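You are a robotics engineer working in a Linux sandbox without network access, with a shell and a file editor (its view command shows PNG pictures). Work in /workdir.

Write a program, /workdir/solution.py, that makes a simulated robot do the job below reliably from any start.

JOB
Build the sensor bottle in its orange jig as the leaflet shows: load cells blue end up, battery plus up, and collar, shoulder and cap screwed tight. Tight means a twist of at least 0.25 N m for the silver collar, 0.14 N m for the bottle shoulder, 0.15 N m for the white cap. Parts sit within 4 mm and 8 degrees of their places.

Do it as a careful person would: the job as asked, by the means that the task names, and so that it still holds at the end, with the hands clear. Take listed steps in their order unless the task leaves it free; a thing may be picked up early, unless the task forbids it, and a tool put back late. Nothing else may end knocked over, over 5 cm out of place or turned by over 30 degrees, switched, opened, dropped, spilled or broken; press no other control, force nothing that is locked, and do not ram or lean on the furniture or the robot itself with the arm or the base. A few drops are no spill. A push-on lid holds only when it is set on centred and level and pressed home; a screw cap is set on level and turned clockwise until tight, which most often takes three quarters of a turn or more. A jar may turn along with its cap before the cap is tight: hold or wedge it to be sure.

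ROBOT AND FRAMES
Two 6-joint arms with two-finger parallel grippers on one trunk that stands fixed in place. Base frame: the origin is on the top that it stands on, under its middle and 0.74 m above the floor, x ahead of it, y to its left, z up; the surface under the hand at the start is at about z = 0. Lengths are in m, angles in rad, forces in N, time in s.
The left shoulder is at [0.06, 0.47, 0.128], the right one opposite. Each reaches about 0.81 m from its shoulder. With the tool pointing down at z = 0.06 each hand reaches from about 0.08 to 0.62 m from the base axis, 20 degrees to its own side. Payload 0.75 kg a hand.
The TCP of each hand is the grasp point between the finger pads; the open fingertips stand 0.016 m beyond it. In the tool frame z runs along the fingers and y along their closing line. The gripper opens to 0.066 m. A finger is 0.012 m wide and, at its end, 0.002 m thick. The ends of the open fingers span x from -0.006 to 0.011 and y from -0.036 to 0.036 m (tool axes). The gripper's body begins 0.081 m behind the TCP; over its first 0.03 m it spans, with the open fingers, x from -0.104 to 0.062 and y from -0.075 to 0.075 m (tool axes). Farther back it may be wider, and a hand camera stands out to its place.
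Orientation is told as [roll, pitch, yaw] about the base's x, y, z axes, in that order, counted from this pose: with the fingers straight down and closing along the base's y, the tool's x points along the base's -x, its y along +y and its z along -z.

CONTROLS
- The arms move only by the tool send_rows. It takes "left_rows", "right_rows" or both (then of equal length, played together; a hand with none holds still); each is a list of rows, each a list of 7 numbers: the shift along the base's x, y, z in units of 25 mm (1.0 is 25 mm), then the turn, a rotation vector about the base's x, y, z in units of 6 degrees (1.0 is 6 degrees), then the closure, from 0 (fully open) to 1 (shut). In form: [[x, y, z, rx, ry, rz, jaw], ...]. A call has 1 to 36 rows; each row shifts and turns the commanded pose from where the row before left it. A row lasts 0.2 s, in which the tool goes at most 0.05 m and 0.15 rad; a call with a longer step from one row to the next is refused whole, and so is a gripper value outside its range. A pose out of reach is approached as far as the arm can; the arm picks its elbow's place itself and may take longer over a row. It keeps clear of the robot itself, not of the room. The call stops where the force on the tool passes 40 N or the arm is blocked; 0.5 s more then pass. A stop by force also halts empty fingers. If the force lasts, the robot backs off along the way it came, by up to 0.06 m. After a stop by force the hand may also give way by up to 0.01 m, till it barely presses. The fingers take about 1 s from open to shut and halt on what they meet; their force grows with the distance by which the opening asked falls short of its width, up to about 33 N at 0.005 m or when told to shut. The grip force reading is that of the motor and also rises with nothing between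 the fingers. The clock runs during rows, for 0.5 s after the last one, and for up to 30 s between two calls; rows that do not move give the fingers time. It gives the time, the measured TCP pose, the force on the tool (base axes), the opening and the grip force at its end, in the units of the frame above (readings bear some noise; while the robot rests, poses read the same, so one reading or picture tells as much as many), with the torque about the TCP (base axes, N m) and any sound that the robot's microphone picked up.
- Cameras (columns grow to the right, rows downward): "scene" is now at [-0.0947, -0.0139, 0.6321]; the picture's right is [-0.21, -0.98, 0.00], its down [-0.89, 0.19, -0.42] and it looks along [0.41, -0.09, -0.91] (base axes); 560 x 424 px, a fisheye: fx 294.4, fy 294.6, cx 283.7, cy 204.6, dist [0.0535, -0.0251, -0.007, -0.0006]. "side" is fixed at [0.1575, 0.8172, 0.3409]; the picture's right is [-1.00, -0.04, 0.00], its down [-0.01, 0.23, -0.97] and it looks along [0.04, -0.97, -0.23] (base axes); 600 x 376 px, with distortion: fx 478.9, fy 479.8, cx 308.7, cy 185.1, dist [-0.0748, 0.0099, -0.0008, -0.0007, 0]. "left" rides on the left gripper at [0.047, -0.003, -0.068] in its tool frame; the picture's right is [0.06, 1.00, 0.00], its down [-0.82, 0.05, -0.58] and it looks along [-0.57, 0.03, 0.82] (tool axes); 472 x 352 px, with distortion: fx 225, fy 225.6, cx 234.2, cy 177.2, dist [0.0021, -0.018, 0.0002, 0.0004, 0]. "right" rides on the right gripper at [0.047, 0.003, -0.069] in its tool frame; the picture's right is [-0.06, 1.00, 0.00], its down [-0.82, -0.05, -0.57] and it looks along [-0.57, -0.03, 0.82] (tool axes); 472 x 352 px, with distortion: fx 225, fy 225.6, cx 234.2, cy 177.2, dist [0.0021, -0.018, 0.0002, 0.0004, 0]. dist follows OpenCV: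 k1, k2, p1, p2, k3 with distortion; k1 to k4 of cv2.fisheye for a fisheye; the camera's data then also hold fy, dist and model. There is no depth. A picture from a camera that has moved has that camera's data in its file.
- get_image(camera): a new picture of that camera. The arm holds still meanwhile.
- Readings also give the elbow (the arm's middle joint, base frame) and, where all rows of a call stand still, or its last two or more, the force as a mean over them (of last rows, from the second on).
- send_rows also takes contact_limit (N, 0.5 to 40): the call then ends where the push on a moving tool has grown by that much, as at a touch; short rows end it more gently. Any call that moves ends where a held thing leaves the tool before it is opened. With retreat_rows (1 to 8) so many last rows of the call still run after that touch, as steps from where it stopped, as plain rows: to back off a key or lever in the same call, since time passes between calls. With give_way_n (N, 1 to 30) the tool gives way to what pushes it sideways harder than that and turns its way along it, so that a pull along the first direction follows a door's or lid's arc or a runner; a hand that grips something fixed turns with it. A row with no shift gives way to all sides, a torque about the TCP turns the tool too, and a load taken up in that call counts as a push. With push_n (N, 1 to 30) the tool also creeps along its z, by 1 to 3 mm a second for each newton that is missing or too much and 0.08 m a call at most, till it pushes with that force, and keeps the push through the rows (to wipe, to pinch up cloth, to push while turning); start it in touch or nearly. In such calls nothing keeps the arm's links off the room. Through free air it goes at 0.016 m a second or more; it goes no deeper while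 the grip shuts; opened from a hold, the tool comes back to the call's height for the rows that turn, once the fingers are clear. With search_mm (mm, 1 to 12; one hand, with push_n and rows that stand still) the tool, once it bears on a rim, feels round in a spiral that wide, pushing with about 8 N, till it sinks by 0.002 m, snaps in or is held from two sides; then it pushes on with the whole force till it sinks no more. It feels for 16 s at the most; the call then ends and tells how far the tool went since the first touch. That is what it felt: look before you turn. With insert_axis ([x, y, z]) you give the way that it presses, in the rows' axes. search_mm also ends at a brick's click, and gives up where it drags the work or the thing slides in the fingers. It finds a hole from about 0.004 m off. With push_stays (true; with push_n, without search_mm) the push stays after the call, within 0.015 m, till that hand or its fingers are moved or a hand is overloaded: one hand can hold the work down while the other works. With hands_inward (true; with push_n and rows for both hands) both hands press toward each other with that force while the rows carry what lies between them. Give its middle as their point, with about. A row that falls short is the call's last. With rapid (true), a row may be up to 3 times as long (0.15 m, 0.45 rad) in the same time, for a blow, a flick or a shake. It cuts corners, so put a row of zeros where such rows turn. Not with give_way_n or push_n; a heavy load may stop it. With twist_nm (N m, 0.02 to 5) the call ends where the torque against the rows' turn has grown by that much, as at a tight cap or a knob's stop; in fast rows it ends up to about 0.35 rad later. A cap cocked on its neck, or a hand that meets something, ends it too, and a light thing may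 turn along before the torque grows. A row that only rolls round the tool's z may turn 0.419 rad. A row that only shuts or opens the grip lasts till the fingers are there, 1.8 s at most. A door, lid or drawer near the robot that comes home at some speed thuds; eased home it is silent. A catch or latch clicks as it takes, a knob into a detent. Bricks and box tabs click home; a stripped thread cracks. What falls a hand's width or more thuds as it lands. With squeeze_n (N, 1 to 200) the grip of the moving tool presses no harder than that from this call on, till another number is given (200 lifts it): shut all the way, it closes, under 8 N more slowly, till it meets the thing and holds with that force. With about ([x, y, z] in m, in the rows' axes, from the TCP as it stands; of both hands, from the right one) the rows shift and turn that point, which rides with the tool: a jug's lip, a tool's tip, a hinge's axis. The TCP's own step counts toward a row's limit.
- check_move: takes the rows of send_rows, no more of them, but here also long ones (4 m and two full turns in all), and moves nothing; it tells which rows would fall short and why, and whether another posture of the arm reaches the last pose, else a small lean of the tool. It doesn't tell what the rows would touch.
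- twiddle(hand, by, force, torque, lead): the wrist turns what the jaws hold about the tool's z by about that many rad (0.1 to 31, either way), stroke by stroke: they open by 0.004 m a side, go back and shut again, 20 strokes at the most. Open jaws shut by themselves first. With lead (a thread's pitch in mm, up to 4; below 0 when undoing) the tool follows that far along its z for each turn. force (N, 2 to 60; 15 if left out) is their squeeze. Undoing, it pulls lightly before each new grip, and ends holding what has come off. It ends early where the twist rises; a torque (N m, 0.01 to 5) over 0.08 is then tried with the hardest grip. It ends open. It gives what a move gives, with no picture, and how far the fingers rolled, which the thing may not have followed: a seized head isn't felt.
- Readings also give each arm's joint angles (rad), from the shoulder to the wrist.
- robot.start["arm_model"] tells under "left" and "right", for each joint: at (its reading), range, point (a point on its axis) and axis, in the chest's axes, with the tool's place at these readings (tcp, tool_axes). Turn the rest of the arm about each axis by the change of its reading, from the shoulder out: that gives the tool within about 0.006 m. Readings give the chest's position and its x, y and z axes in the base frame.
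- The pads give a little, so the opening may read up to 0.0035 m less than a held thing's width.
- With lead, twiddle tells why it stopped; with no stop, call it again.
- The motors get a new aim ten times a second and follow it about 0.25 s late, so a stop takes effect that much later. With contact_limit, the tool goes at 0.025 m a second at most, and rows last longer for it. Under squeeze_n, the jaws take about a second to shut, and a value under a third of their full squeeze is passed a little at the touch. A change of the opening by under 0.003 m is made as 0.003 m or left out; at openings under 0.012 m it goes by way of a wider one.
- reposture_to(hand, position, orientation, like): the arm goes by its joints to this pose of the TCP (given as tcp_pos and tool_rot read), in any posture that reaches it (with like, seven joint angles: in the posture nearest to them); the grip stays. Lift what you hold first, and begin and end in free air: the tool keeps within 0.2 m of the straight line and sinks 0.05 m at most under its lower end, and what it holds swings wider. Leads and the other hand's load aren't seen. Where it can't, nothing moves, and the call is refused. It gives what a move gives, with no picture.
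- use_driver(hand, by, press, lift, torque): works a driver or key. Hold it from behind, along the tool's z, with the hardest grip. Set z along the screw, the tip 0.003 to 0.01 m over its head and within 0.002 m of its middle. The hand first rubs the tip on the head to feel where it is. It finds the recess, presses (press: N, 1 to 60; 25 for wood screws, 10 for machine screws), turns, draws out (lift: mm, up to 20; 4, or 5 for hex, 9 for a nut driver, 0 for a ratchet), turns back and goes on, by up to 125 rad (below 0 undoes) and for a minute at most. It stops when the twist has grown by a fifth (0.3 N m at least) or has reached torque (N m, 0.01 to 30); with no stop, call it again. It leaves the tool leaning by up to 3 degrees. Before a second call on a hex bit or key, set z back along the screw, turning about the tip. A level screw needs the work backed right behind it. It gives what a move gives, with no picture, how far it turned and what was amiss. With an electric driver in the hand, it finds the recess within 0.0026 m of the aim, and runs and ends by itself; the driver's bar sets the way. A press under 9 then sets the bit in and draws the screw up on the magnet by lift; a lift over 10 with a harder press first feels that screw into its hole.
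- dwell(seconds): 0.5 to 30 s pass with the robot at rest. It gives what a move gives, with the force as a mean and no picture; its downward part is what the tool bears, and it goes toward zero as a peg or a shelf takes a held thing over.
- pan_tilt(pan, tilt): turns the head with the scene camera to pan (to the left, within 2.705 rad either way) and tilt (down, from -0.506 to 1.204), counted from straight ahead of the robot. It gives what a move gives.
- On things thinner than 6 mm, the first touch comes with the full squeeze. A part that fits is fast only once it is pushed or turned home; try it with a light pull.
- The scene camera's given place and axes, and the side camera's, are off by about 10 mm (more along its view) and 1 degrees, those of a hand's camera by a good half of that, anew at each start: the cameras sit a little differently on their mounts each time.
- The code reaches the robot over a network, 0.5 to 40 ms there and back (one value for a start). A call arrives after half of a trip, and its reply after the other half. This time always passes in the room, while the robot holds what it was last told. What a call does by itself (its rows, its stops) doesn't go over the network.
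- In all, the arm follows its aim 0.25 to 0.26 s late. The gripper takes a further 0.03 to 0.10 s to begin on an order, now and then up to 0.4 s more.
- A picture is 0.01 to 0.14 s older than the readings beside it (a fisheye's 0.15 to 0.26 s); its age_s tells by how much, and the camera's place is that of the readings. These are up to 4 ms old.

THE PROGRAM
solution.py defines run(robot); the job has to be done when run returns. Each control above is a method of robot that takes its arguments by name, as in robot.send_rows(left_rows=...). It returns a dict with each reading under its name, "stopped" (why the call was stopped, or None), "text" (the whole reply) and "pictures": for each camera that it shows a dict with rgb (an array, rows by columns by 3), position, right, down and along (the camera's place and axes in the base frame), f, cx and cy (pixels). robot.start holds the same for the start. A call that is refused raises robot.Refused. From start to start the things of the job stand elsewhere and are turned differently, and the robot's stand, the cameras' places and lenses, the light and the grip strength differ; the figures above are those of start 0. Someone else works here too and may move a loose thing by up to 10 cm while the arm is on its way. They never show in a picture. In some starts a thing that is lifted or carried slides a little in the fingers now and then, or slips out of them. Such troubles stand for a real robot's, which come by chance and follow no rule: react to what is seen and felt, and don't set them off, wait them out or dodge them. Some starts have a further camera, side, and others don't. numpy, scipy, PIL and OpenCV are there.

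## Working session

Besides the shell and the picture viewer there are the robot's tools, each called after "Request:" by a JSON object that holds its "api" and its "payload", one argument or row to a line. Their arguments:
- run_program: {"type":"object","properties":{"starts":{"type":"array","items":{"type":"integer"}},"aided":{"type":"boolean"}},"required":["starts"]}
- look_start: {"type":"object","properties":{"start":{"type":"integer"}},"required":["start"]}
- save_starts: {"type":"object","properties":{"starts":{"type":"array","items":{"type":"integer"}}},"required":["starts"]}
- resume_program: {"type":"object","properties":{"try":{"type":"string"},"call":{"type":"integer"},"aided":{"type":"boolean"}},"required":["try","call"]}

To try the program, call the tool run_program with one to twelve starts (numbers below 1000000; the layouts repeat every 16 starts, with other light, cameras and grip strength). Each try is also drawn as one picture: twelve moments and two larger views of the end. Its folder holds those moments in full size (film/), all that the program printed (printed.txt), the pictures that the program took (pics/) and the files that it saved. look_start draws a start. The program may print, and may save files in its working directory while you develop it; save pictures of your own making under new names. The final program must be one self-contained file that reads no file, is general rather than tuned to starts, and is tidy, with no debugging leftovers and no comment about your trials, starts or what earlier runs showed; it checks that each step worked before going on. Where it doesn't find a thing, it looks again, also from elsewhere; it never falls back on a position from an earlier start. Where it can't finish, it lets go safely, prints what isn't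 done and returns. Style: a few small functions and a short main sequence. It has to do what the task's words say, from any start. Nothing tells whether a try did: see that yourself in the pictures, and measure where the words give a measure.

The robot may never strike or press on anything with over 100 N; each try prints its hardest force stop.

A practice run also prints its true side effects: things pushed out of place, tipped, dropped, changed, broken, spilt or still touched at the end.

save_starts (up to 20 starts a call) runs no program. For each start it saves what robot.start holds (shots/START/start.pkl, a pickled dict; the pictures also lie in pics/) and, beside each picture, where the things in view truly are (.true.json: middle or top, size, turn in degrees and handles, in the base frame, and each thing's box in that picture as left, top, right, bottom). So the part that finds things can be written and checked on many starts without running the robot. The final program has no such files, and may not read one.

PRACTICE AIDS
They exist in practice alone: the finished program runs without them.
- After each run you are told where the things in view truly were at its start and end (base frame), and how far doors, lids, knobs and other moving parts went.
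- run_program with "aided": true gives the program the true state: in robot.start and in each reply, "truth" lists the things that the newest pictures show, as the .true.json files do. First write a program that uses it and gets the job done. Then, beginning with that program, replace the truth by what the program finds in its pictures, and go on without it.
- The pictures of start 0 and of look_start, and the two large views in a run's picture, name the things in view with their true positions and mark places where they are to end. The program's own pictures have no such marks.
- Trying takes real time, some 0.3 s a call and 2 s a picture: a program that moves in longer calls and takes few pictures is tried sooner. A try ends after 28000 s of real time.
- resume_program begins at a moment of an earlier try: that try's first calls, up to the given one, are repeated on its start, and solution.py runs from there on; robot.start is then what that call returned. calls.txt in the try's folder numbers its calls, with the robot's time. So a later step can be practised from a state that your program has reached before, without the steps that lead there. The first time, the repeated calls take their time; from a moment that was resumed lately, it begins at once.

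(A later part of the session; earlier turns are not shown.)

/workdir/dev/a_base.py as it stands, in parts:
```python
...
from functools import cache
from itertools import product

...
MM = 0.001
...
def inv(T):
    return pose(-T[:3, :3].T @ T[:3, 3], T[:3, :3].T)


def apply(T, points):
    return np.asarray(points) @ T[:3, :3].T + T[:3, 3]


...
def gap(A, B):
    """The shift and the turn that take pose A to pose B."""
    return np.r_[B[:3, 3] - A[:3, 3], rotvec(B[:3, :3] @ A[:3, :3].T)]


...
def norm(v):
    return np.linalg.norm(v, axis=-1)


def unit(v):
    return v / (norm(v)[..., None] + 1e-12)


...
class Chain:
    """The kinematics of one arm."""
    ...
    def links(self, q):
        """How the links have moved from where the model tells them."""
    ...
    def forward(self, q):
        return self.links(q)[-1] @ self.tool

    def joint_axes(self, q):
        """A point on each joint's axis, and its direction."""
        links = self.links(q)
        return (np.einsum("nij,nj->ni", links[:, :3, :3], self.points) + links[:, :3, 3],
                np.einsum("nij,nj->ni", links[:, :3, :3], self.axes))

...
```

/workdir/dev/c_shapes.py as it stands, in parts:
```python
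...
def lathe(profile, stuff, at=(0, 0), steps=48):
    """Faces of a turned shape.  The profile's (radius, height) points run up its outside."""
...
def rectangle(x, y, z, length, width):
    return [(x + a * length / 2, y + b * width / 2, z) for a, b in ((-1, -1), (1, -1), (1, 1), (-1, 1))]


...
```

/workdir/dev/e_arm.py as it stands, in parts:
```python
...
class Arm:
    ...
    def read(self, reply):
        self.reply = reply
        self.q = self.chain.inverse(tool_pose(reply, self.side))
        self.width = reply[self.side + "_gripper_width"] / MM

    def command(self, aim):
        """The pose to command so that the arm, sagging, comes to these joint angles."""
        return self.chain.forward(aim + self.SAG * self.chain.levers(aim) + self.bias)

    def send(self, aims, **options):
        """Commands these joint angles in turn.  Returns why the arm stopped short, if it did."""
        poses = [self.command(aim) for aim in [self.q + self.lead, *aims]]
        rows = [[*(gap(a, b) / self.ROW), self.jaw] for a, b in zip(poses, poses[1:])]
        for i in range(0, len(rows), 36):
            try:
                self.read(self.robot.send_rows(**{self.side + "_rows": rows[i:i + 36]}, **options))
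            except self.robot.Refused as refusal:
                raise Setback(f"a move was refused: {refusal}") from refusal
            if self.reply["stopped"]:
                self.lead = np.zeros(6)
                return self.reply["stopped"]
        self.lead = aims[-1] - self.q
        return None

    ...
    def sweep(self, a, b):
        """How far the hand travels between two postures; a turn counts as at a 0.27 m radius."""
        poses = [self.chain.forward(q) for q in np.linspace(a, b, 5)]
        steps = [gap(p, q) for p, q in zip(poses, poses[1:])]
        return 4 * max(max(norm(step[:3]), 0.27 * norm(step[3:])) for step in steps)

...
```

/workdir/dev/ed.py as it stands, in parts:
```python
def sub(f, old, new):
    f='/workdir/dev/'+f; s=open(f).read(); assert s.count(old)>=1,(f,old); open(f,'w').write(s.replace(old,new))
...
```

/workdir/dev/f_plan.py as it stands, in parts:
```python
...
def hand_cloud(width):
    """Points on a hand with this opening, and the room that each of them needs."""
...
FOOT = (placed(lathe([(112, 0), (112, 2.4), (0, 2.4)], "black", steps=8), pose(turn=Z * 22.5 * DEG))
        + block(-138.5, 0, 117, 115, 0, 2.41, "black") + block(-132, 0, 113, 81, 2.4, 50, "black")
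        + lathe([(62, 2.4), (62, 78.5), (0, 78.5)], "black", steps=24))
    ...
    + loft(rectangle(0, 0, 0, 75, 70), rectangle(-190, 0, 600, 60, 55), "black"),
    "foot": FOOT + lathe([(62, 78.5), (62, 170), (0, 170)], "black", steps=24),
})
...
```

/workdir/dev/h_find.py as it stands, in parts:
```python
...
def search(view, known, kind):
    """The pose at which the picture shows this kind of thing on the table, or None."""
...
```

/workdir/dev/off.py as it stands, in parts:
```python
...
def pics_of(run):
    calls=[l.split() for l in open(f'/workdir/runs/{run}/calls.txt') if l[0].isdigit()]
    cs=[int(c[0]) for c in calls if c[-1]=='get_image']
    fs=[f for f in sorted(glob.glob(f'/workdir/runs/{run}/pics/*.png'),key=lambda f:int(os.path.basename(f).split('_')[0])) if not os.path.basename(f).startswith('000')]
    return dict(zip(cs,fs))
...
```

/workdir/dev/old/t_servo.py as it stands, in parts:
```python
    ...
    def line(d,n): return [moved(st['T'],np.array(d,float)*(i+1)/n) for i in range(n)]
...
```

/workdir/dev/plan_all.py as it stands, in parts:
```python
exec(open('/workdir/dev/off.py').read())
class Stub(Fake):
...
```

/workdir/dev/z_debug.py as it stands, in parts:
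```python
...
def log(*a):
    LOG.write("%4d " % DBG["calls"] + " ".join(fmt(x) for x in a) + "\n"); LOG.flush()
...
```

View /tmp/p.png

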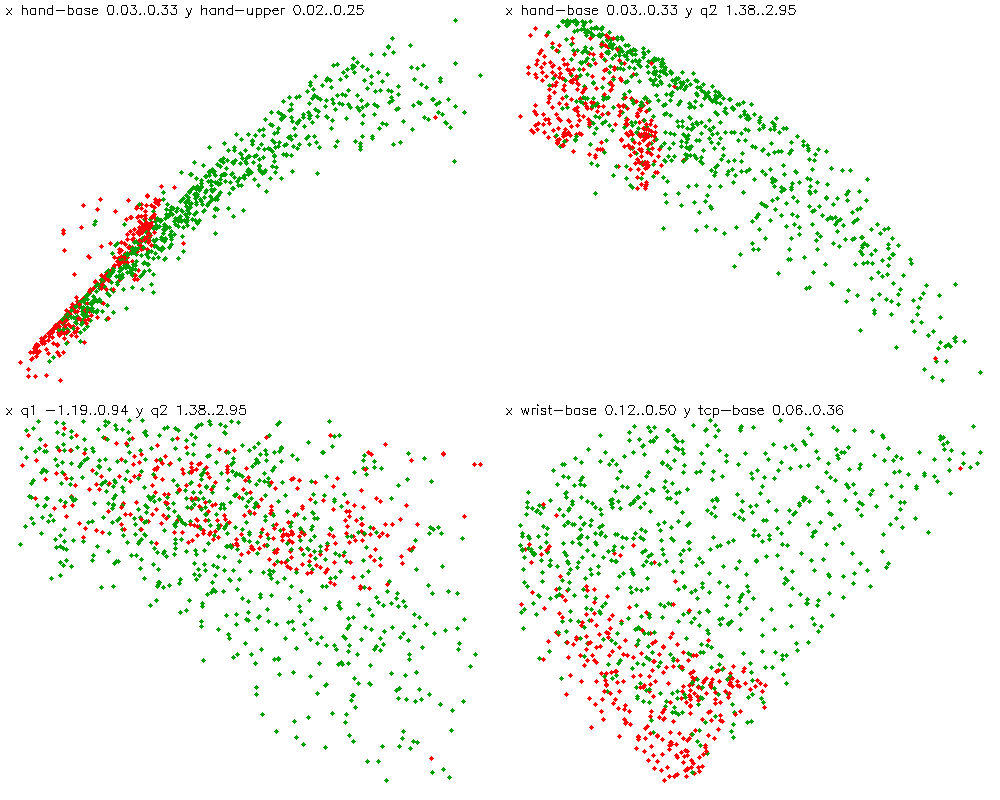

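```bash
cd /workdir/dev; cat > /tmp/an3.py <<'EOF'
exec(open('/workdir/dev/off.py').read())
np.set_printoptions(precision=3,suppress=True,linewidth=200)
rows=pickle.load(open('/tmp/selfrows.pkl','rb'))
s=pickle.load(open('/workdir/shots/5/start.pkl','rb'))
ch={side:Chain(s,side) for side in('left','right')}
pts,need=hand_cloud(66)
ims=[np.full((450,450,3),255,np.uint8) for _ in range(6)]
def put(im,a,b,col):
    u,v=(a*1000).astype(int),(b*1000).astype(int); k=(u>=0)&(u<450)&(v>=0)&(v<450); im[449-v[k],u[k]]=col
for want in (1,0):
  for side,bad,q in rows:
    if bad!=want: continue
    c=ch[side]; T=c.forward(q); H=apply(T,pts)-c.shoulder*[1,1,0]
    col=(0,0,255) if bad else (0,160,0)
    put(ims[0],norm(H[:,:2]),H[:,2]+0.1,col)
    L=H[H[:,2]<0.08]
    put(ims[1 if side=='right' else 2],L[:,0]+.225,L[:,1]+.225,col)
    # in the upper arm's frame
    U=apply(inv(c.links(q)[1]),apply(T,pts))-c.shoulder
    up=unit(c.points[2]-c.shoulder); ax=c.axes[1]; n=np.cross(ax,up)
    k=np.abs(U@ax)<0.04
    put(ims[3],(U@n)[k]+0.1,(U@up)[k]+0.15,col)
    F=apply(T,pts[:np.sum(need==0)])-c.shoulder*[1,1,0]
    put(ims[4],norm(F[:,:2]),F[:,2]+0.1,col)
    t=T[None,:3,3]-c.shoulder*[1,1,0]
    cv2.circle(ims[5],(int(norm(t[0,:2])*1000),int(349-t[0,2]*1000)),2,col,-1)
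for im in ims: cv2.rectangle(im,(0,0),(449,449),(0,0,0))
for i in (0,4,5):
    for k in range(0,450,50): cv2.line(ims[i],(k,440),(k,449),(0,0,0)); cv2.line(ims[i],(0,449-k),(9,449-k),(0,0,0))
cv2.imwrite('/tmp/p.png',np.vstack([np.hstack(ims[:3]),np.hstack(ims[3:])]))
EOF
python /tmp/an3.py
```

```text
(no output)
```

View /tmp/p.png

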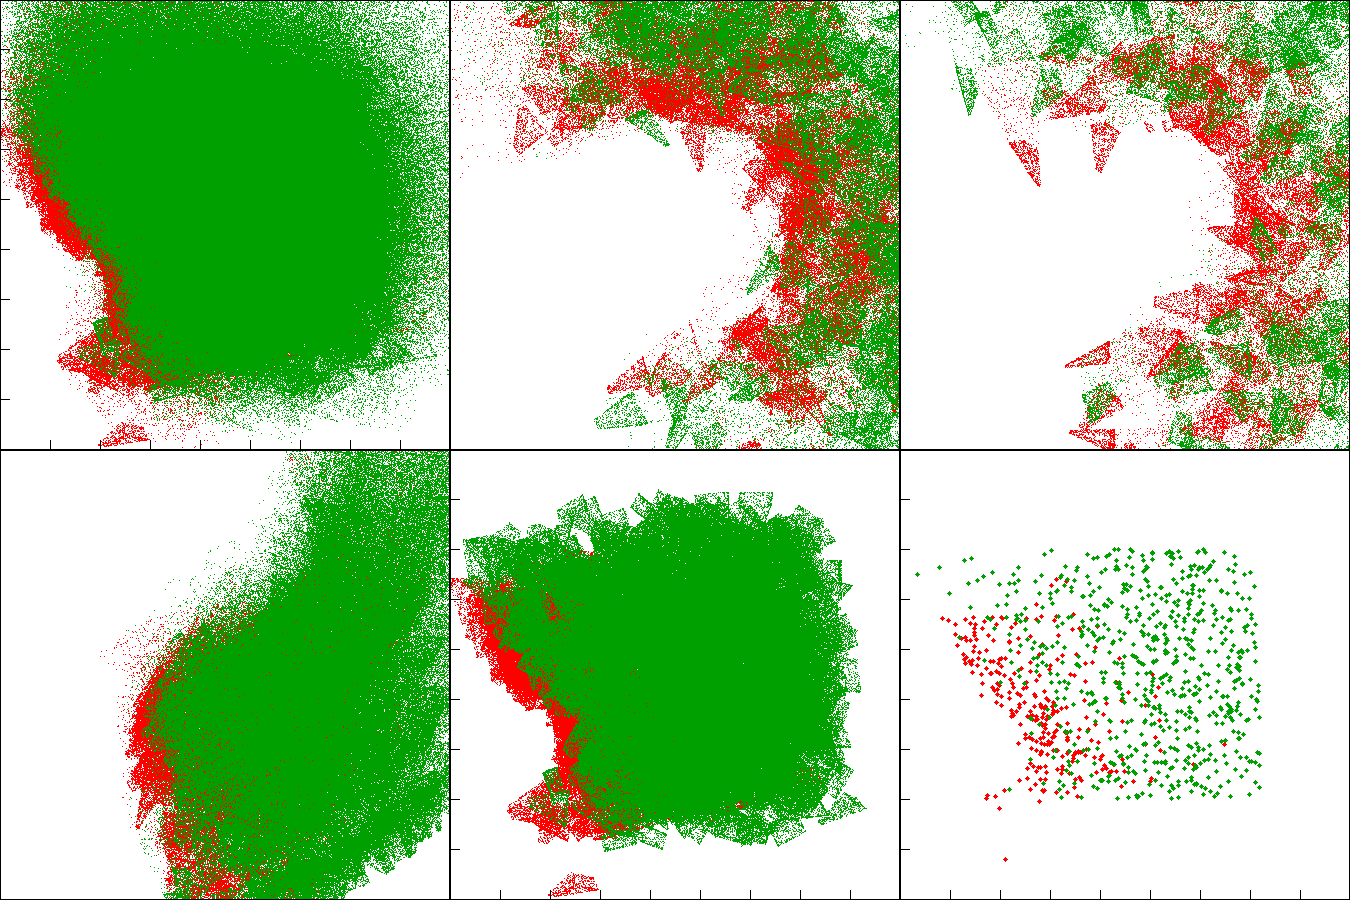

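```bash
cd /workdir/dev; cat > /tmp/an4.py <<'EOF'
exec(open('/workdir/dev/off.py').read())
np.set_printoptions(precision=3,suppress=True,linewidth=200)
rows=pickle.load(open('/tmp/selfrows.pkl','rb'))
s=pickle.load(open('/workdir/shots/5/start.pkl','rb'))
ch={side:Chain(s,side) for side in('left','right')}
pts,need=hand_cloud(66)
D=[]
for side,bad,q in rows:
    c=ch[side]; T=c.forward(q); H=apply(T,pts)-c.shoulder*[1,1,0]
    fore=np.linspace(*c.joint_axes(q)[0][[2,4]],8)-c.shoulder*[1,1,0]
    if H[:,2].min()<0 or fore[:,2].min()<0.04: continue
    P=np.r_[H,fore]; N=np.r_[need,[0.04]*8]
    k=norm(P[:,:2])<0.2
    D.append((bad,norm(P[k,:2]),P[k,2],N[k],q,np.r_[pts,np.zeros((8,3))][k]))
bad=np.array([d[0] for d in D]); print(len(D),bad.sum())
def room(prof):
    prof=np.array(prof)*MM; L=np.concatenate([np.linspace(a,b,30) for a,b in zip(prof,prof[1:])]); tree=cKDTree(L); out=[];who=[]
    for _,r,z,n,q,p in D:
        if not len(r): out.append(.1);who.append(np.zeros(3)); continue
        d=tree.query(np.c_[r,z])[0]*np.where(r<np.interp(z,prof[:,1],prof[:,0],right=0),-1,1)-n
        out.append(d.min()); who.append(p[d.argmin()])
    return np.array(out),np.array(who)
for prof in ([(112,0),(112,3),(62,3.1),(62,170),(0,170.1)],[(112,0),(112,80),(62,130),(62,170),(0,170.1)],[(115,0),(115,85),(62,130),(50,170),(0,170.1)],[(120,0),(120,90),(62,135),(50,170),(0,170.1)],[(125,0),(125,90),(62,140),(50,170),(0,170.1)]):
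    r,w=room(prof); print(prof,'bad',np.percentile(r[bad==1],[5,25,50,75,90,95,98,100])*1000,'missed',(r[bad==1]>0).sum(),'false',(r[bad==0]<0).sum(), (r[bad==0]<-0.01).sum())
for i in np.argsort(-r*bad)[:12]: print(r[i]*1000, w[i]*1000, D[i][4])
EOF
python /tmp/an4.py
```

```text
830 232
[(112, 0), (112, 3), (62, 3.1), (62, 170), (0, 170.1)] bad [-25.278 -12.907   1.936  28.144  44.399  48.239  52.293 100.   ] missed 125 false 61 26
[(112, 0), (112, 80), (62, 130), (62, 170), (0, 170.1)] bad [-27.839 -16.528  -7.886   0.42    3.66    5.942   8.645 100.   ] missed 61 false 86 39
[(115, 0), (115, 85), (62, 130), (50, 170), (0, 170.1)] bad [-27.202 -16.712  -9.39   -2.322   2.298   4.495   7.064 100.   ] missed 35 false 74 36
[(120, 0), (120, 90), (62, 135), (50, 170), (0, 170.1)] bad [-30.424 -20.695 -12.973  -6.855  -2.01    2.161   5.843 100.   ] missed 16 false 86 44
[(125, 0), (125, 90), (62, 140), (50, 170), (0, 170.1)] bad [-34.173 -24.112 -16.364 -10.715  -3.938   0.781   5.843 100.   ] missed 12 false 103 54
100.0 [0. 0. 0.] [ 1.628  0.719  1.476 -0.376  2.022 -1.874]
11.914386872610821 [-14.036 -49.098 -17.057] [-0.166 -0.984  2.571  0.567  1.897  0.944]
11.256758582509152 [ 9.365 33.562  9.685] [-0.378 -0.717  2.491 -0.361  1.876  1.552]
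10.114595298073295 [  8.401 -33.685  15.993] [ 1.492 -1.032  2.562  0.347  1.781 -1.244]
7.012401716349584 [ 37.681 -63.59  -81.   ] [ 0.737 -0.811  2.7   -0.839  1.88   2.291]
5.126594746917091 [ 57.427  -5.521 -56.   ] [ 1.249 -1.119  2.606  0.455  1.742 -1.578]
5.049557666856123 [  4.127 -32.9    15.999] [ 2.143 -0.893  2.437  0.031  1.908  1.768]
4.68716437720349 [-17.193 -53.912 -27.55 ] [-1.597 -0.506  2.585 -0.487  1.76  -1.351]
3.365555827636115 [-1.52  33.485 16.   ] [ 1.83  -0.807  2.458 -0.179  1.899 -1.714]
2.9153086787154137 [-1.52  33.485 16.   ] [-0.702 -0.558  2.409  0.199  1.976  0.582]
2.283018288886331 [-17.193 -53.912 -27.55 ] [-0.896 -0.239  2.53  -0.525  1.91  -0.215]
2.2162176369917974 [  5.596 -52.158 -26.   ] [ 0.923 -0.525  2.529  0.539  1.974 -0.096]
```

```bash
cd /workdir/dev; cat ed.py; python - <<'EOF'
from ed import *
sub('f_plan.py','''    "foot": FOOT + lathe([(62, 78.5), (62, 170), (0, 170)], "black", steps=24),''','''    "foot": FOOT + lathe([(122, 0), (122, 92), (62, 137), (62, 170), (0, 170)], "black", steps=24),''')
sub('e_arm.py','''        poses = [self.command(aim) for aim in [self.q + self.lead, *aims]]
        rows = [[*(gap(a, b) / self.ROW), self.jaw] for a, b in zip(poses, poses[1:])]
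''','''        rows = []
        for a, b in pairwise(self.command(aim) for aim in [self.q + self.lead, *aims]):
            step = gap(a, b) / self.ROW
            count = int(max(norm(step[:3]) / 1.95, norm(step[3:]) / 1.4)) + 1
            rows += [[*(step / count), self.jaw]] * count
''')
sub('e_arm.py','''            if self.reply["stopped"]:
                self.lead = np.zeros(6)
                return self.reply["stopped"]
''','''            if self.reply["stopped"] or "out of reach" in self.reply["text"]:
                self.lead = np.zeros(6)
                return self.reply["stopped"] or "out of reach"
''')
sub('e_arm.py','''        poses = [self.chain.forward(q) for q in np.linspace(a, b, 5)]
        steps = [gap(p, q) for p, q in zip(poses, poses[1:])]
''','''        steps = [gap(p, q) for p, q in pairwise(map(self.chain.forward, np.linspace(a, b, 5)))]
''')
sub('a_base.py','from itertools import product','from itertools import pairwise, product')
EOF
cd ../runs; awk '$1>=308 && $1<=345' 043_start51/log.txt | cut -c1-220
```

```text
def sub(f, old, new):
    f='/workdir/dev/'+f; s=open(f).read(); assert s.count(old)>=1,(f,old); open(f,'w').write(s.replace(old,new))
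def between(f, a, b, new):
    f='/workdir/dev/'+f; s=open(f).read(); i=s.index(a); j=s.index(b,i) if b else len(s); open(f,'w').write(s[:i]+new+s[j:])
 310 spot cell [[-0.  -0.3 -0.4] mm [0.9 0.1 0.9] deg] 0.88/29
 310 PLACED cell [[-0.  -0.3 -0.4] mm [0.9 0.1 0.9] deg] [([0.321, -0.12, 0.058], 0.0, 0)] [([0.305, -0.121, 0.066], -90.0, 0)]
 310 === checkpoint cell real 331 s
 310 plan pad 2.33 left w8 t30 -> direct
 314 spot pad [[-0.1  0.8  0.1] mm [-1.1  0.7 -0. ] deg] 0.90/134
 319 spot pad [[0.5 2.2 2. ] mm [ 1.1 -0.7  0. ] deg] 0.88/166
 320    step h 14.6 drop 5.3 sunk 0.5 pressing -6.7 fz 0.0
 321    step h 12.3 drop 5.1 sunk 2.3 pressing -4.3 fz 0.1
 322    step h 11.7 drop 4.3 sunk 0.6 pressing -0.6 fz 3.3
 323    step h 11.0 drop 4.1 sunk 0.7 pressing 2.7 fz 6.8
 324    step h 10.5 drop 3.9 sunk 0.5 pressing 6.0 fz 9.4
 325    step h 10.1 drop 3.7 sunk 0.5 pressing 9.1 fz 12.3
 325 lowered [[ -0.8   1.5 -10.1] mm [ 0.7  0.7 -0.2] deg]
 326 gripped 0.00
 326 SETBACK the fingers do not hold the pad [([0.33, 0.177, 0.051], 180.0, 3)]
 331 spot pad [[2.9 2.  0.2] mm [-0.1 -5.5  0.4] deg] 0.96/79
 331 plan pad 2.83 left w8 t30 -> direct
 334 spot pad [[0.5 2.8 0.4] mm [ 0.4 -4.8  0.7] deg] 0.88/132
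 336 spot pad [[0.7 0.1 1.5] mm [-0.4 -0.6 -0.5] deg] 0.86/147
 337    step h 9.8 drop 5.8 sunk 6.7 pressing -2.0 fz 4.3
 338    step h 6.5 drop 3.4 sunk 3.3 pressing -2.0 fz 2.4
 339    step h 4.1 drop 2.3 sunk 2.4 pressing -2.0 fz 3.3
 340    step h 2.7 drop 1.4 sunk 1.4 pressing -2.0 fz 2.9
 341    step h 1.8 drop 1.0 sunk 0.9 pressing -2.0 fz 2.9
 342    step h 1.3 drop 0.0 sunk 0.5 pressing -2.0 fz 2.6
 343    step h 1.4 drop 0.0 sunk -0.1 pressing -2.0 fz 2.5
 344    step h 1.0 drop 0.8 sunk 0.4 pressing -1.6 fz 3.0
 345    step h -1.7 drop 0.8 sunk 2.6 pressing -1.6 fz 3.2
 345 lowered [[ 0.5 -1.   1.7] mm [-0.1 -0.5 -0.2] deg]
```

```bash
cd /workdir/runs; awk '$1>=960 && $1<=1003' 043_start42/log.txt | grep -v "   step" | cut -c1-220; grep -h " lowered" 043*/log.txt | sed 's/[][]/ /g' | awk '{print $5}' | sort -n | awk '{a[NR]=$1} END{print NR, a[1],a[2],a[3],a[4],a[5],a[6],a[7],a[8],a[int(NR/2)],a[NR-1],a[NR]}'
```

```text
 962 line_up shoulder [[ 0.3 -3.2  1.3] mm [ 1.6 -0.  -3. ] deg] 0.91/244
 964 line_up shoulder [[ 0.1 -0.1 -0. ] mm [ 0.2 -0.  -0.3] deg] 0.87/226
 970 mouth [[-0.5  1.1  9.1] mm [ 0.3 -0.2 -0. ] deg]
 979 PECK shoulder height -0.9 [[ 2.4 -1.3 -0.9] mm [-0.9 -0.9 -0.5] deg] [3.4, 0.2, 21.3]
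 980 line_up shoulder [[-0.9 -1.3  3.2] mm [ 0.3 -0.1  0.6] deg] 0.83/224
 980 BOTTOM [[ 1.5 -2.6  2.4] mm [-0.6 -1.   0.1] deg]
 986 plan shoulder 2.60 left w26 t74 -> [440  20] up
 988 STOPPED send_rows stopped in row 2 (left hand): the held thing left the tool; the commanded pose is now the measured one
 988 EXTRA send_rows stopped in row 2 (left hand) the held thing left the tool; the commanded pose is now the measured one
 988 SETBACK the left arm stopped: stopped in row 2 (left hand): the held thing left the tool; the commanded pose is now the measured one [([0.125, 0.096, 0.026], -147.0, 108)]
 993 overview [[-2.2  0.9 -1.4] mm [ 0.1 -0.3  0.7] deg] 0.77/492
 993 search ring 5.42 [ 178.3 -152.3   -0. ] 1.00/46
 993 search cap 2.68 [ 425.7 -127.6   -0. ] 0.75/19
 993 search shoulder 6.13 [129.1 131.4  37.9] 0.96/68
 993 plan shoulder 2.98 right w26 t74 -> [220 -80] up
 996 spot shoulder [[-2.9 -0.2  2.1] mm [0.1 0.2 0.3] deg] 0.95/166
 998 spot shoulder [[ 0.6 -0.6  1.6] mm [ 1.4 -0.4 -0.8] deg] 0.83/174
161 -44.2 -42. -21. -19.3 -10.1 -0.8 -0.8 -0.8 -0.3 1.7 1.8
```

```bash
cd /workdir/runs; grep " plan shoulder" 043_start42/log.txt | cut -c1-100; grep -n "does not go" 043_start36/log.txt | cut -c1-200;  awk '$1>=395 && $1<=700' 043_start36/log.txt | grep -v "   step" | grep "plan\|PECK\|BOTTOM\|SETB\|PLACED" | cut -c1-200 | head -40
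```

```text
 944 plan shoulder 4.94 left w62 t109 -> [120 137] lying
 986 plan shoulder 2.60 left w26 t74 -> [440  20] up
 993 plan shoulder 2.98 right w26 t74 -> [220 -80] up
1035 plan shoulder 0.22 right w26 t20 -> direct
558: 659 SETBACK the pad does not go into its place [([0.331, -0.071, 0.072], 0.0, 0)]
 397 PLACED cell [[-0.6  1.2  0.7] mm [ 0.3  0.3 -1.2] deg] [([0.322, -0.07, 0.058], -178.0, 0)] [([0.305, -0.07, 0.066], -90.0, 0)]
 397 plan pad 2.64 left w8 t30 -> direct
 450 PECK pad height 6.1 [[0.9 2.4 6.1] mm [ 0.2 -0.4 -0.4] deg] [2.3, -0.6, 2.1]
 451 BOTTOM [[1.3 1.3 6. ] mm [-0.  -0.5  0.1] deg]
 461 PLACED pad [[ 0.9  4.1 -0.4] mm [ 0.5 -0.7 -0.8] deg] [([0.33, -0.07, 0.072], -1.0, 0)] [([0.305, -0.07, 0.066], -90.0, 0)]
 461 plan pad 1.83 left w8 t-15 -> direct
 491 PECK pad height 16.1 [[ 0.9 -0.4 16.1] mm [-0.8 -0.4  0.1] deg] [-2.5, 7.3, 7.1]
 504 PECK pad height 16.1 [[ 1.8 -0.5 16.1] mm [-0.6 -0.5 -0.2] deg] [-1.9, 10.1, 7.1]
 514 PECK pad height 16.1 [[ 2.8 -0.3 16.1] mm [-0.6 -0.5 -0.1] deg] [0.1, 1.2, 11.0]
 523 PECK pad height 16.6 [[ 1.7 -0.5 16.6] mm [-1.  -0.7 -0.1] deg] [2.7, -8.1, 11.9]
 540 PECK pad height 16.8 [[ 1.9 -1.5 16.8] mm [-0.8 -0.5 -0.2] deg] [-1.4, 6.5, 5.1]
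 555 PECK pad height 16.4 [[ 0.6  0.2 16.4] mm [-0.6 -0.5 -0.1] deg] [-1.7, 8.7, 6.8]
 583 PECK pad height 17.1 [[ 0.3  0.  17.1] mm [-0.7 -0.4 -0.2] deg] [-0.6, 2.5, 8.5]
 611 PECK pad height 17.4 [[ 1.1 -0.4 17.4] mm [-0.8 -1.3 -0.9] deg] [0.8, 1.3, 8.1]
 629 PECK pad height 15.7 [[-0.8 -0.4 15.7] mm [-0.7 -0.5  0. ] deg] [-3.0, 9.0, 4.8]
 658 PECK pad height 17.2 [[ 0.5 -2.1 17.2] mm [-0.8 -0.8 -0.4] deg] [-1.2, 3.3, 11.7]
 659 SETBACK the pad does not go into its place [([0.331, -0.071, 0.072], 0.0, 0)]
 679 PECK pad height 4.4 [[-0.3 -0.5  4.4] mm [-0.  -0.1 -0.1] deg] [0.9, -1.0, 2.4]
 680 BOTTOM [[ 0.1 -0.7  4.4] mm [ 0.  -0.3  0.3] deg]
 688 PLACED pad [[-5.8 -5.   0.3] mm [-1.4 -1.1  0.6] deg] [([0.331, 0.172, 0.051], 180.0, 2)] [([0.305, -0.07, 0.066], -90.0, 0)]
 688 SETBACK the pad is not seen in its place [([0.331, 0.172, 0.051], 180.0, 2)]
 692 plan pad 1.91 left w8 t-10 -> direct
```

```bash
cd /workdir/runs; awk '$1>=461 && $1<=740' 043_start36/log.txt | grep  "line_up\|spot\|gripped\|lowered\|mouth\|PECK" | cut -c1-200 | sed -n '1,16p;36,60p'; ls 043_start36/ov | awk '$1>="0461" && $1<="0740"' | tr '\n' ' '; cat ../dev/show.sh
```

```text
 461 spot pad [[ 0.9  4.1 -0.4] mm [ 0.5 -0.7 -0.8] deg] 0.72/115
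 464 spot pad [[-5.6 -0.7 -0.6] mm [-0.3  1.2  0.8] deg] 0.90/78
 467 spot pad [[ 1.6 -3.3  0.5] mm [-0.3 -0.4 -0.6] deg] 0.87/106
 476 lowered [[ 0.1  0.2 -0.3] mm [ 0.5  0.1 -0.1] deg]
 477 gripped 6.20
 481 line_up frame [[-3.1 -0.3 -0. ] mm [-0.  -0.1  0. ] deg] pad [[ 0.8 -0.4  0.9] mm [-0.1 -0.3 -0.8] deg] 0.16/22 0.71/103
 483 line_up frame [[-2.6  2.4 -0.1] mm [-0.2 -0.2 -0. ] deg] pad [[-0.5  0.4  0.1] mm [ 0.3  0.4 -0.4] deg] 0.50/46 0.49/87
 484 spot pad [[-0.5  0.6  1.4] mm [ 0.4  0.7 -1. ] deg] 0.53/93
 485 mouth [[ 0.8 -1.8 16.1] mm [ 1.   0.5 -0.6] deg]
 491 PECK pad height 16.1 [[ 0.9 -0.4 16.1] mm [-0.8 -0.4  0.1] deg] [-2.5, 7.3, 7.1]
 496 line_up frame [[-2.4  2.2 -0.1] mm [-0.2 -0.3  0.1] deg] pad [[0.8 0.2 0.3] mm [ 0.2 -0.4 -0.3] deg] 0.46/39 0.53/82
 497 mouth [[ 2.7  0.3 16.5] mm [ 1.   0.2 -0.5] deg]
 504 PECK pad height 16.1 [[ 1.8 -0.5 16.1] mm [-0.6 -0.5 -0.2] deg] [-1.9, 10.1, 7.1]
 507 line_up frame [[-2.5  2.2 -0. ] mm [-0.1 -0.2  0.1] deg] pad [[-0.7  0.5  0.1] mm [ 0.2  0.6 -0. ] deg] 0.46/40 0.57/93
 508 mouth [[ 3.  -1.1 16.6] mm [ 0.4  0.8 -0.2] deg]
 514 PECK pad height 16.1 [[ 2.8 -0.3 16.1] mm [-0.6 -0.5 -0.1] deg] [0.1, 1.2, 11.0]
 656 mouth [[-0.  -0.9 17.5] mm [-0.6 -0.7 -0.5] deg]
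 658 PECK pad height 17.2 [[ 0.5 -2.1 17.2] mm [-0.8 -0.8 -0.4] deg] [-1.2, 3.3, 11.7]
 663 line_up rack [[-3.1 -3.8  0.2] mm [-0.2  0.3  0.5] deg] pad [[ 0.8 -0.1 -1. ] mm [ 0.4 -0.6  1.2] deg] 0.98/377 0.71/98
 666 line_up rack [[-3.3 -3.2  1.7] mm [-0.2  0.2  0.6] deg] pad [[-0.2 -0.1 -0.1] mm [-0.1  0.1 -0.1] deg] 0.99/403 0.66/93
 673 mouth [[ 0.1 -0.6 14. ] mm [-0.1 -0.1 -0.9] deg]
 679 PECK pad height 4.4 [[-0.3 -0.5  4.4] mm [-0.  -0.1 -0.1] deg] [0.9, -1.0, 2.4]
 680 line_up rack [[-3.3 -2.8  1.5] mm [-0.2  0.2  0.5] deg] pad [[ 0.4  0.2 -0.1] mm [ 0.1 -0.2  0.3] deg] 0.96/370 0.70/89
 688 spot pad [[-5.8 -5.   0.3] mm [-1.4 -1.1  0.6] deg] 0.83/95
 692 spot pad [[-2.6 -5.6  0.2] mm [-0.7 -2.5  0.5] deg] 0.94/64
 695 spot pad [[-2.3  1.2 -0.3] mm [ 0.1  0.8 -1. ] deg] 0.87/79
 698 spot pad [[0.8 0.7 0.1] mm [ 0.2 -0.1  0.6] deg] 0.85/109
 704 lowered [[ 0.1 -1.  -0.7] mm [0.2 0.1 0.4] deg]
 705 gripped 6.00
 709 line_up frame [[-1.8  2.6 -0.1] mm [-0.1 -0.3  0.2] deg] pad [[-0.7 -0.3  1.7] mm [0.1 0.3 0.2] deg] 0.41/62 0.80/107
 714 line_up frame [[-2.7  1.4  0.1] mm [-0.2 -0.1 -0. ] deg] pad [[1.2 0.2 0.1] mm [ 0.1 -0.8 -0.2] deg] 0.53/44 0.51/78
 715 mouth [[ 1.2 -1.5 16.7] mm [ 0.7 -0.4 -0.5] deg]
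 721 PECK pad height 16.6 [[-0.2 -1.1 16.6] mm [-0.8 -0.1  0.1] deg] [3.7, -7.0, 14.6]
 725 line_up frame [[-2.7  2.1  0.1] mm [-0.3  0.1 -0.2] deg] pad [[-0.2  0.3 -0. ] mm [ 0.2  0.2 -0.1] deg] 0.57/51 0.49/80
 726 spot pad [[0.8 0.5 3.3] mm [ 0.2  0.8 -2.2] deg] 0.50/100
 727 mouth [[ 2.4 -0.5 16.6] mm [ 1.  -0.1 -0. ] deg]
 734 PECK pad height 16.2 [[ 0.1 -1.8 16.2] mm [-0.9 -0.4 -0.1] deg] [2.0, -6.8, 15.4]
 738 line_up frame [[-2.2  1.7  0.1] mm [-0.1 -0.2 -0.1] deg] pad [[ 1.9  0.6 -0. ] mm [ 0.5 -1.3  0. ] deg] 0.55/53 0.51/80
 739 mouth [[ 0.2 -1.1 16.7] mm [ 0.9 -0.5 -0.5] deg]
0461.jpg 0464.jpg 0467.jpg 0481.jpg 0483.jpg 0484.jpg 0496.jpg 0507.jpg 0517.jpg 0525.jpg 0542.jpg 0557.jpg 0585.jpg 0616.jpg 0632.jpg 0663.jpg 0666.jpg 0680.jpg 0688.jpg 0692.jpg 0695.jpg 0698.jpg 0709.jpg 0714.jpg 0725.jpg 0726.jpg 0738.jpg #!/bin/bash
# show.sh rundir [pattern]
grep -hE "${2:-plan|PECK|BOTTOM|TIGHT|PLACED|SETBACK|FIND|GAVE|stroke|STOPPED}" /workdir/runs/$1/log.txt | sed 's/ mm / /g; s/ deg\]/]/g; s/\[ */[/g; s/  */ /g; s/\[(\[0.[0-9]*, -*0.[0-9]*, 0.066\], -90.0, 0)\]//' | cut -c1-${3:-190}
```

```bash
cd /workdir/runs/043_start36; python - <<'EOF'
import cv2,numpy as np,glob
exec(open('/workdir/dev/off.py').read())
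P=pics_of('043_start36')
R='/workdir/runs/043_start36/'
a=cv2.imread(R+'ov/0496.jpg'); b=cv2.imread(P[496]); b=cv2.resize(b,None,fx=2,fy=2,interpolation=cv2.INTER_CUBIC)[::-1,::-1]
b=np.clip(255*(b/255.)**0.7,0,255).astype(np.uint8)
print(a.shape)
cv2.imwrite('/tmp/p.png',np.hstack([cv2.resize(x[60:560,280:680],None,fx=1.7,fy=1.7,interpolation=cv2.INTER_CUBIC) for x in (a,b)]))
EOF
```

```text
(704, 944, 3)
```

View /tmp/p.png

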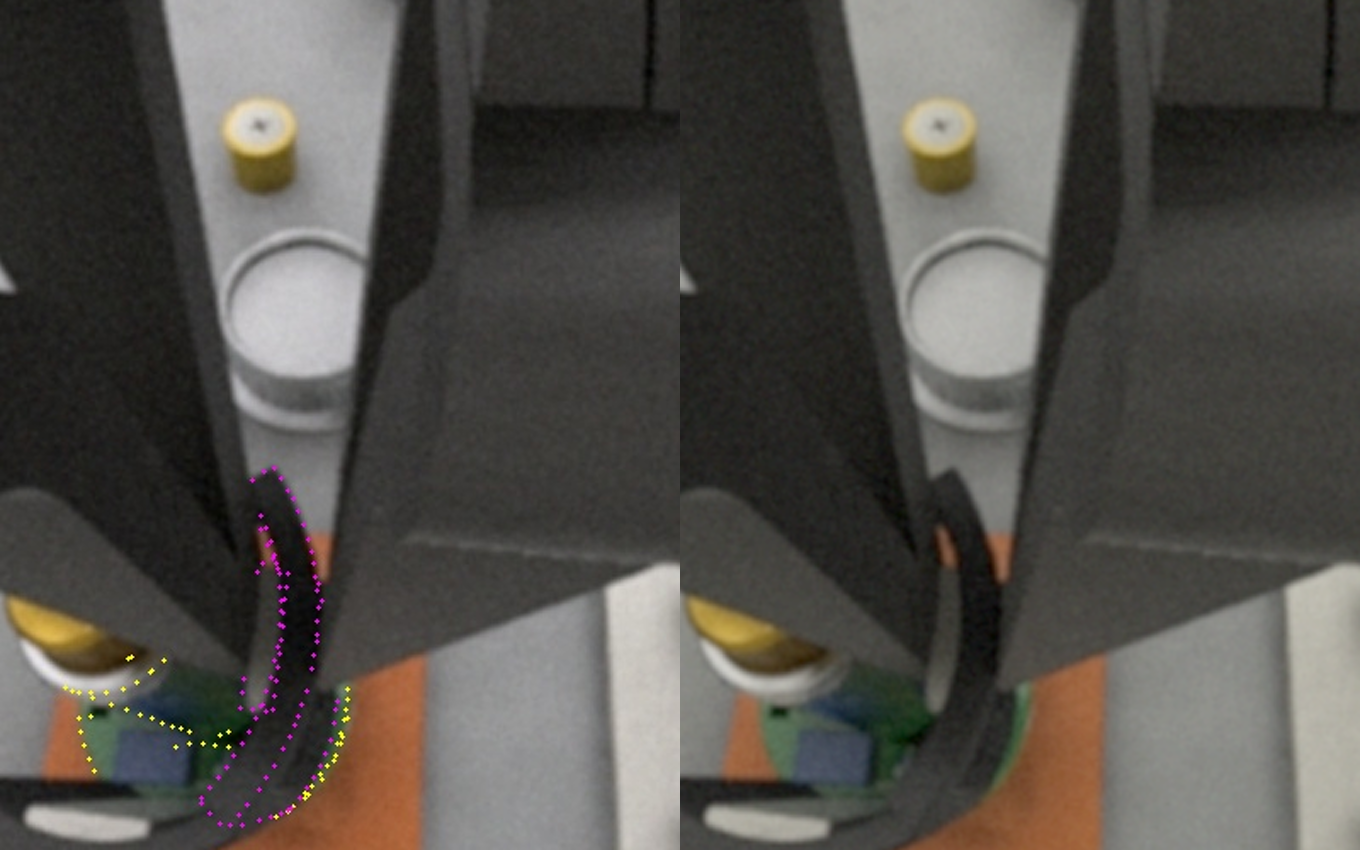

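```bash
cd /workdir/runs; cat > ../dev/stats.py <<'EOF'
import glob,re,collections,sys
S=collections.defaultdict(list)
first=sys.argv[1] if len(sys.argv)>1 else '030'
for f in sorted(glob.glob('/workdir/runs/*/log.txt')):
    if f.split('/')[3][:3]<first: continue
    cur=None
    for l in open(f):
        m=re.search(r' plan (\w+) [\d.]+ (\w+) w(\d+) t(-?\d+) -> (\S+)',l)
        if m or 'SETBACK' in l or 'checkpoint' in l:
            if cur and n: S[cur].append(n)
            cur=(m[1],int(m[4]),m[5]=='direct') if m else None; n=0
        if 'PECK' in l and cur: n+=1
    if cur and n: S[cur].append(n)
for k in sorted(S):
    v=S[k]; print(k,len(v),'mean %.1f'%(sum(v)/len(v)),[x for x in v if x>1])
EOF
python ../dev/stats.py 025
```

```text
('battery', 0, True) 7 mean 1.0 []
('battery', 10, True) 2 mean 1.0 []
('battery', 20, True) 1 mean 2.0 [2]
('board', 0, True) 8 mean 1.0 []
('board', 10, True) 2 mean 1.0 []
('cap', 0, True) 4 mean 1.0 []
('cap', 15, True) 4 mean 1.0 []
('cap', 30, True) 2 mean 7.5 [14]
('cell', -12, False) 2 mean 1.0 []
('cell', -12, True) 9 mean 1.1 [2]
('cell', -4, False) 1 mean 2.0 [2]
('cell', -4, True) 18 mean 1.1 [2]
('cell', 22, False) 6 mean 3.0 [13]
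('cell', 22, True) 26 mean 1.2 [3, 4]
('cell', 40, True) 1 mean 1.0 []
('cell', 50, True) 1 mean 1.0 []
('collar', 0, True) 9 mean 1.0 []
('collar', 15, True) 2 mean 1.0 []
('collar', 30, True) 1 mean 1.0 []
('pad', -15, True) 1 mean 10.0 [10]
('pad', -10, True) 1 mean 6.0 [6]
('pad', -5, True) 2 mean 1.5 [2]
('pad', 5, True) 24 mean 1.4 [2, 2, 3, 3, 2, 2, 3]
('pad', 10, True) 4 mean 2.2 [4, 2, 2]
('pad', 15, True) 8 mean 1.5 [2, 3, 2]
('pad', 20, True) 2 mean 1.0 []
('pad', 30, True) 6 mean 1.2 [2]
('pad', 40, True) 1 mean 14.0 [14]
('ring', 0, True) 4 mean 1.0 []
('ring', 10, True) 4 mean 1.0 []
('ring', 20, True) 1 mean 1.0 []
('shoulder', -109, False) 4 mean 1.0 []
('shoulder', -64, False) 1 mean 2.0 [2]
('shoulder', 0, True) 6 mean 1.0 []
('shoulder', 20, True) 3 mean 1.0 []
('shoulder', 74, False) 10 mean 1.0 []
('shoulder', 109, False) 4 mean 1.0 []
('weight', 10, True) 15 mean 1.0 []
('weight', 20, True) 2 mean 1.0 []
```

```bash
cd /workdir/runs; grep -l "plan cap.*t30" */log.txt; grep -h "SETBACK" 04[0-3]*/log.txt | cut -c1-150 | grep -v refused; for r in 043_start42:872 043_start51:928 043_start37:413; do d=${r%:*}; c=${r#*:}; grep "^ *$c " $d/log.txt | cut -c1-170; done
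```

```text
038_start2/log.txt
039_start2/log.txt
 314 SETBACK no way to bring the pad to its place [([0.331, 0.122, 0.051], 180.0, 3)]
 317 SETBACK no way to bring the pad to its place [([0.331, 0.122, 0.051], 180.0, 3)]
 317 SETBACK no way to bring the pad to its place [([0.331, 0.122, 0.051], 180.0, 3)]
 890 SETBACK the fingers do not hold the battery [([0.302, -0.282, 0.011], -129.0, 0)]
 818 SETBACK the pad does not go into its place [([0.332, -0.127, 0.087], -6.0, 1)]
 432 SETBACK the pad is not in its place [([0.155, 0.006, 0.072], 90.0, 0)]
 659 SETBACK the pad does not go into its place [([0.331, -0.071, 0.072], 0.0, 0)]
 688 SETBACK the pad is not seen in its place [([0.331, 0.172, 0.051], 180.0, 2)]
1159 SETBACK the fingers do not hold the board [([0.065, -0.285, 0.007], 58.0, 0)]
1297 SETBACK the fingers do not hold the shoulder [([0.255, -0.333, 0.025], -92.0, 109)]
1323 SETBACK the shoulder is not where it was [([0.255, -0.333, 0.025], -92.0, 109)]
1335 SETBACK the shoulder is not where it was [([0.255, -0.333, 0.025], -92.0, 109)]
 413 SETBACK the pad is not seen in its place [([0.255, -0.045, 0.072], 90.0, 0)]
 926 SETBACK the fingers do not hold the shoulder [([0.231, -0.233, 0.025], -130.0, 109)]
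 948 SETBACK the fingers do not hold the shoulder [([0.231, -0.233, 0.025], -130.0, 109)]
 872 SETBACK the board is not seen in its place [([0.304, 0.029, 0.147], 72.0, 0)]
 988 SETBACK the left arm stopped: stopped in row 2 (left hand): the held thing left the tool; the commanded pose is now the measured one [([0.125, 0.
 326 SETBACK the fingers do not hold the pad [([0.33, 0.177, 0.051], 180.0, 3)]
 601 SETBACK the fingers do not hold the collar [([0.4, -0.101, 0.015], -148.0, 0)]
 928 SETBACK the board is not seen in its place [([0.304, -0.121, 0.147], -49.0, 0)]
 872 spot board [[ 0.3 -1.3 -0.1] mm [ 0.5 -4.4  0.5] deg] 0.44/129
 872 PLACED board [[0. 0. 0.] mm [0. 0. 0.] deg] [([0.304, 0.029, 0.147], 72.0, 0)] [([0.305, 0.03, 0.066], -90.0, 0)]
 872 SETBACK the board is not seen in its place [([0.304, 0.029, 0.147], 72.0, 0)]
 928 spot board [[-0.7  0.   0.7] mm [ 4.4  1.9 -3.4] deg] 0.33/97
 928 PLACED board [[0. 0. 0.] mm [0. 0. 0.] deg] [([0.304, -0.121, 0.147], -49.0, 0)] [([0.305, -0.12, 0.066], -91.0, 0)]
 928 SETBACK the board is not seen in its place [([0.304, -0.121, 0.147], -49.0, 0)]
 413 spot pad [[ 0.7  0.3 -0.2] mm [ 0.1 -0.4 -0.3] deg] 0.28/51
 413 PLACED pad [[0. 0. 0.] mm [0. 0. 0.] deg] [([0.255, -0.045, 0.072], 90.0, 0)] [([0.255, -0.07, 0.066], -90.0, 0)]
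 413 SETBACK the pad is not seen in its place [([0.255, -0.045, 0.072], 90.0, 0)]
```

```bash
cd /workdir/runs; python - <<'EOF'
import cv2,numpy as np,glob
exec(open('/workdir/dev/off.py').read())
rows=[]
for run,c in (('043_start42',872),('043_start51',928),('043_start37',413)):
    P=pics_of(run); R='/workdir/runs/%s/'%run
    a=cv2.imread(R+'ov/%04d.jpg'%c); b=cv2.imread(P[c]); b=cv2.resize(b,None,fx=2,fy=2,interpolation=cv2.INTER_CUBIC)[::-1,::-1]
    b=np.clip(255*(b/255.)**0.7,0,255).astype(np.uint8)
    rows.append(np.vstack([x[250:650,250:700] for x in (a,b)]))
cv2.imwrite('/tmp/p.png',np.hstack(rows))
EOF
```

```text
(no output)
```

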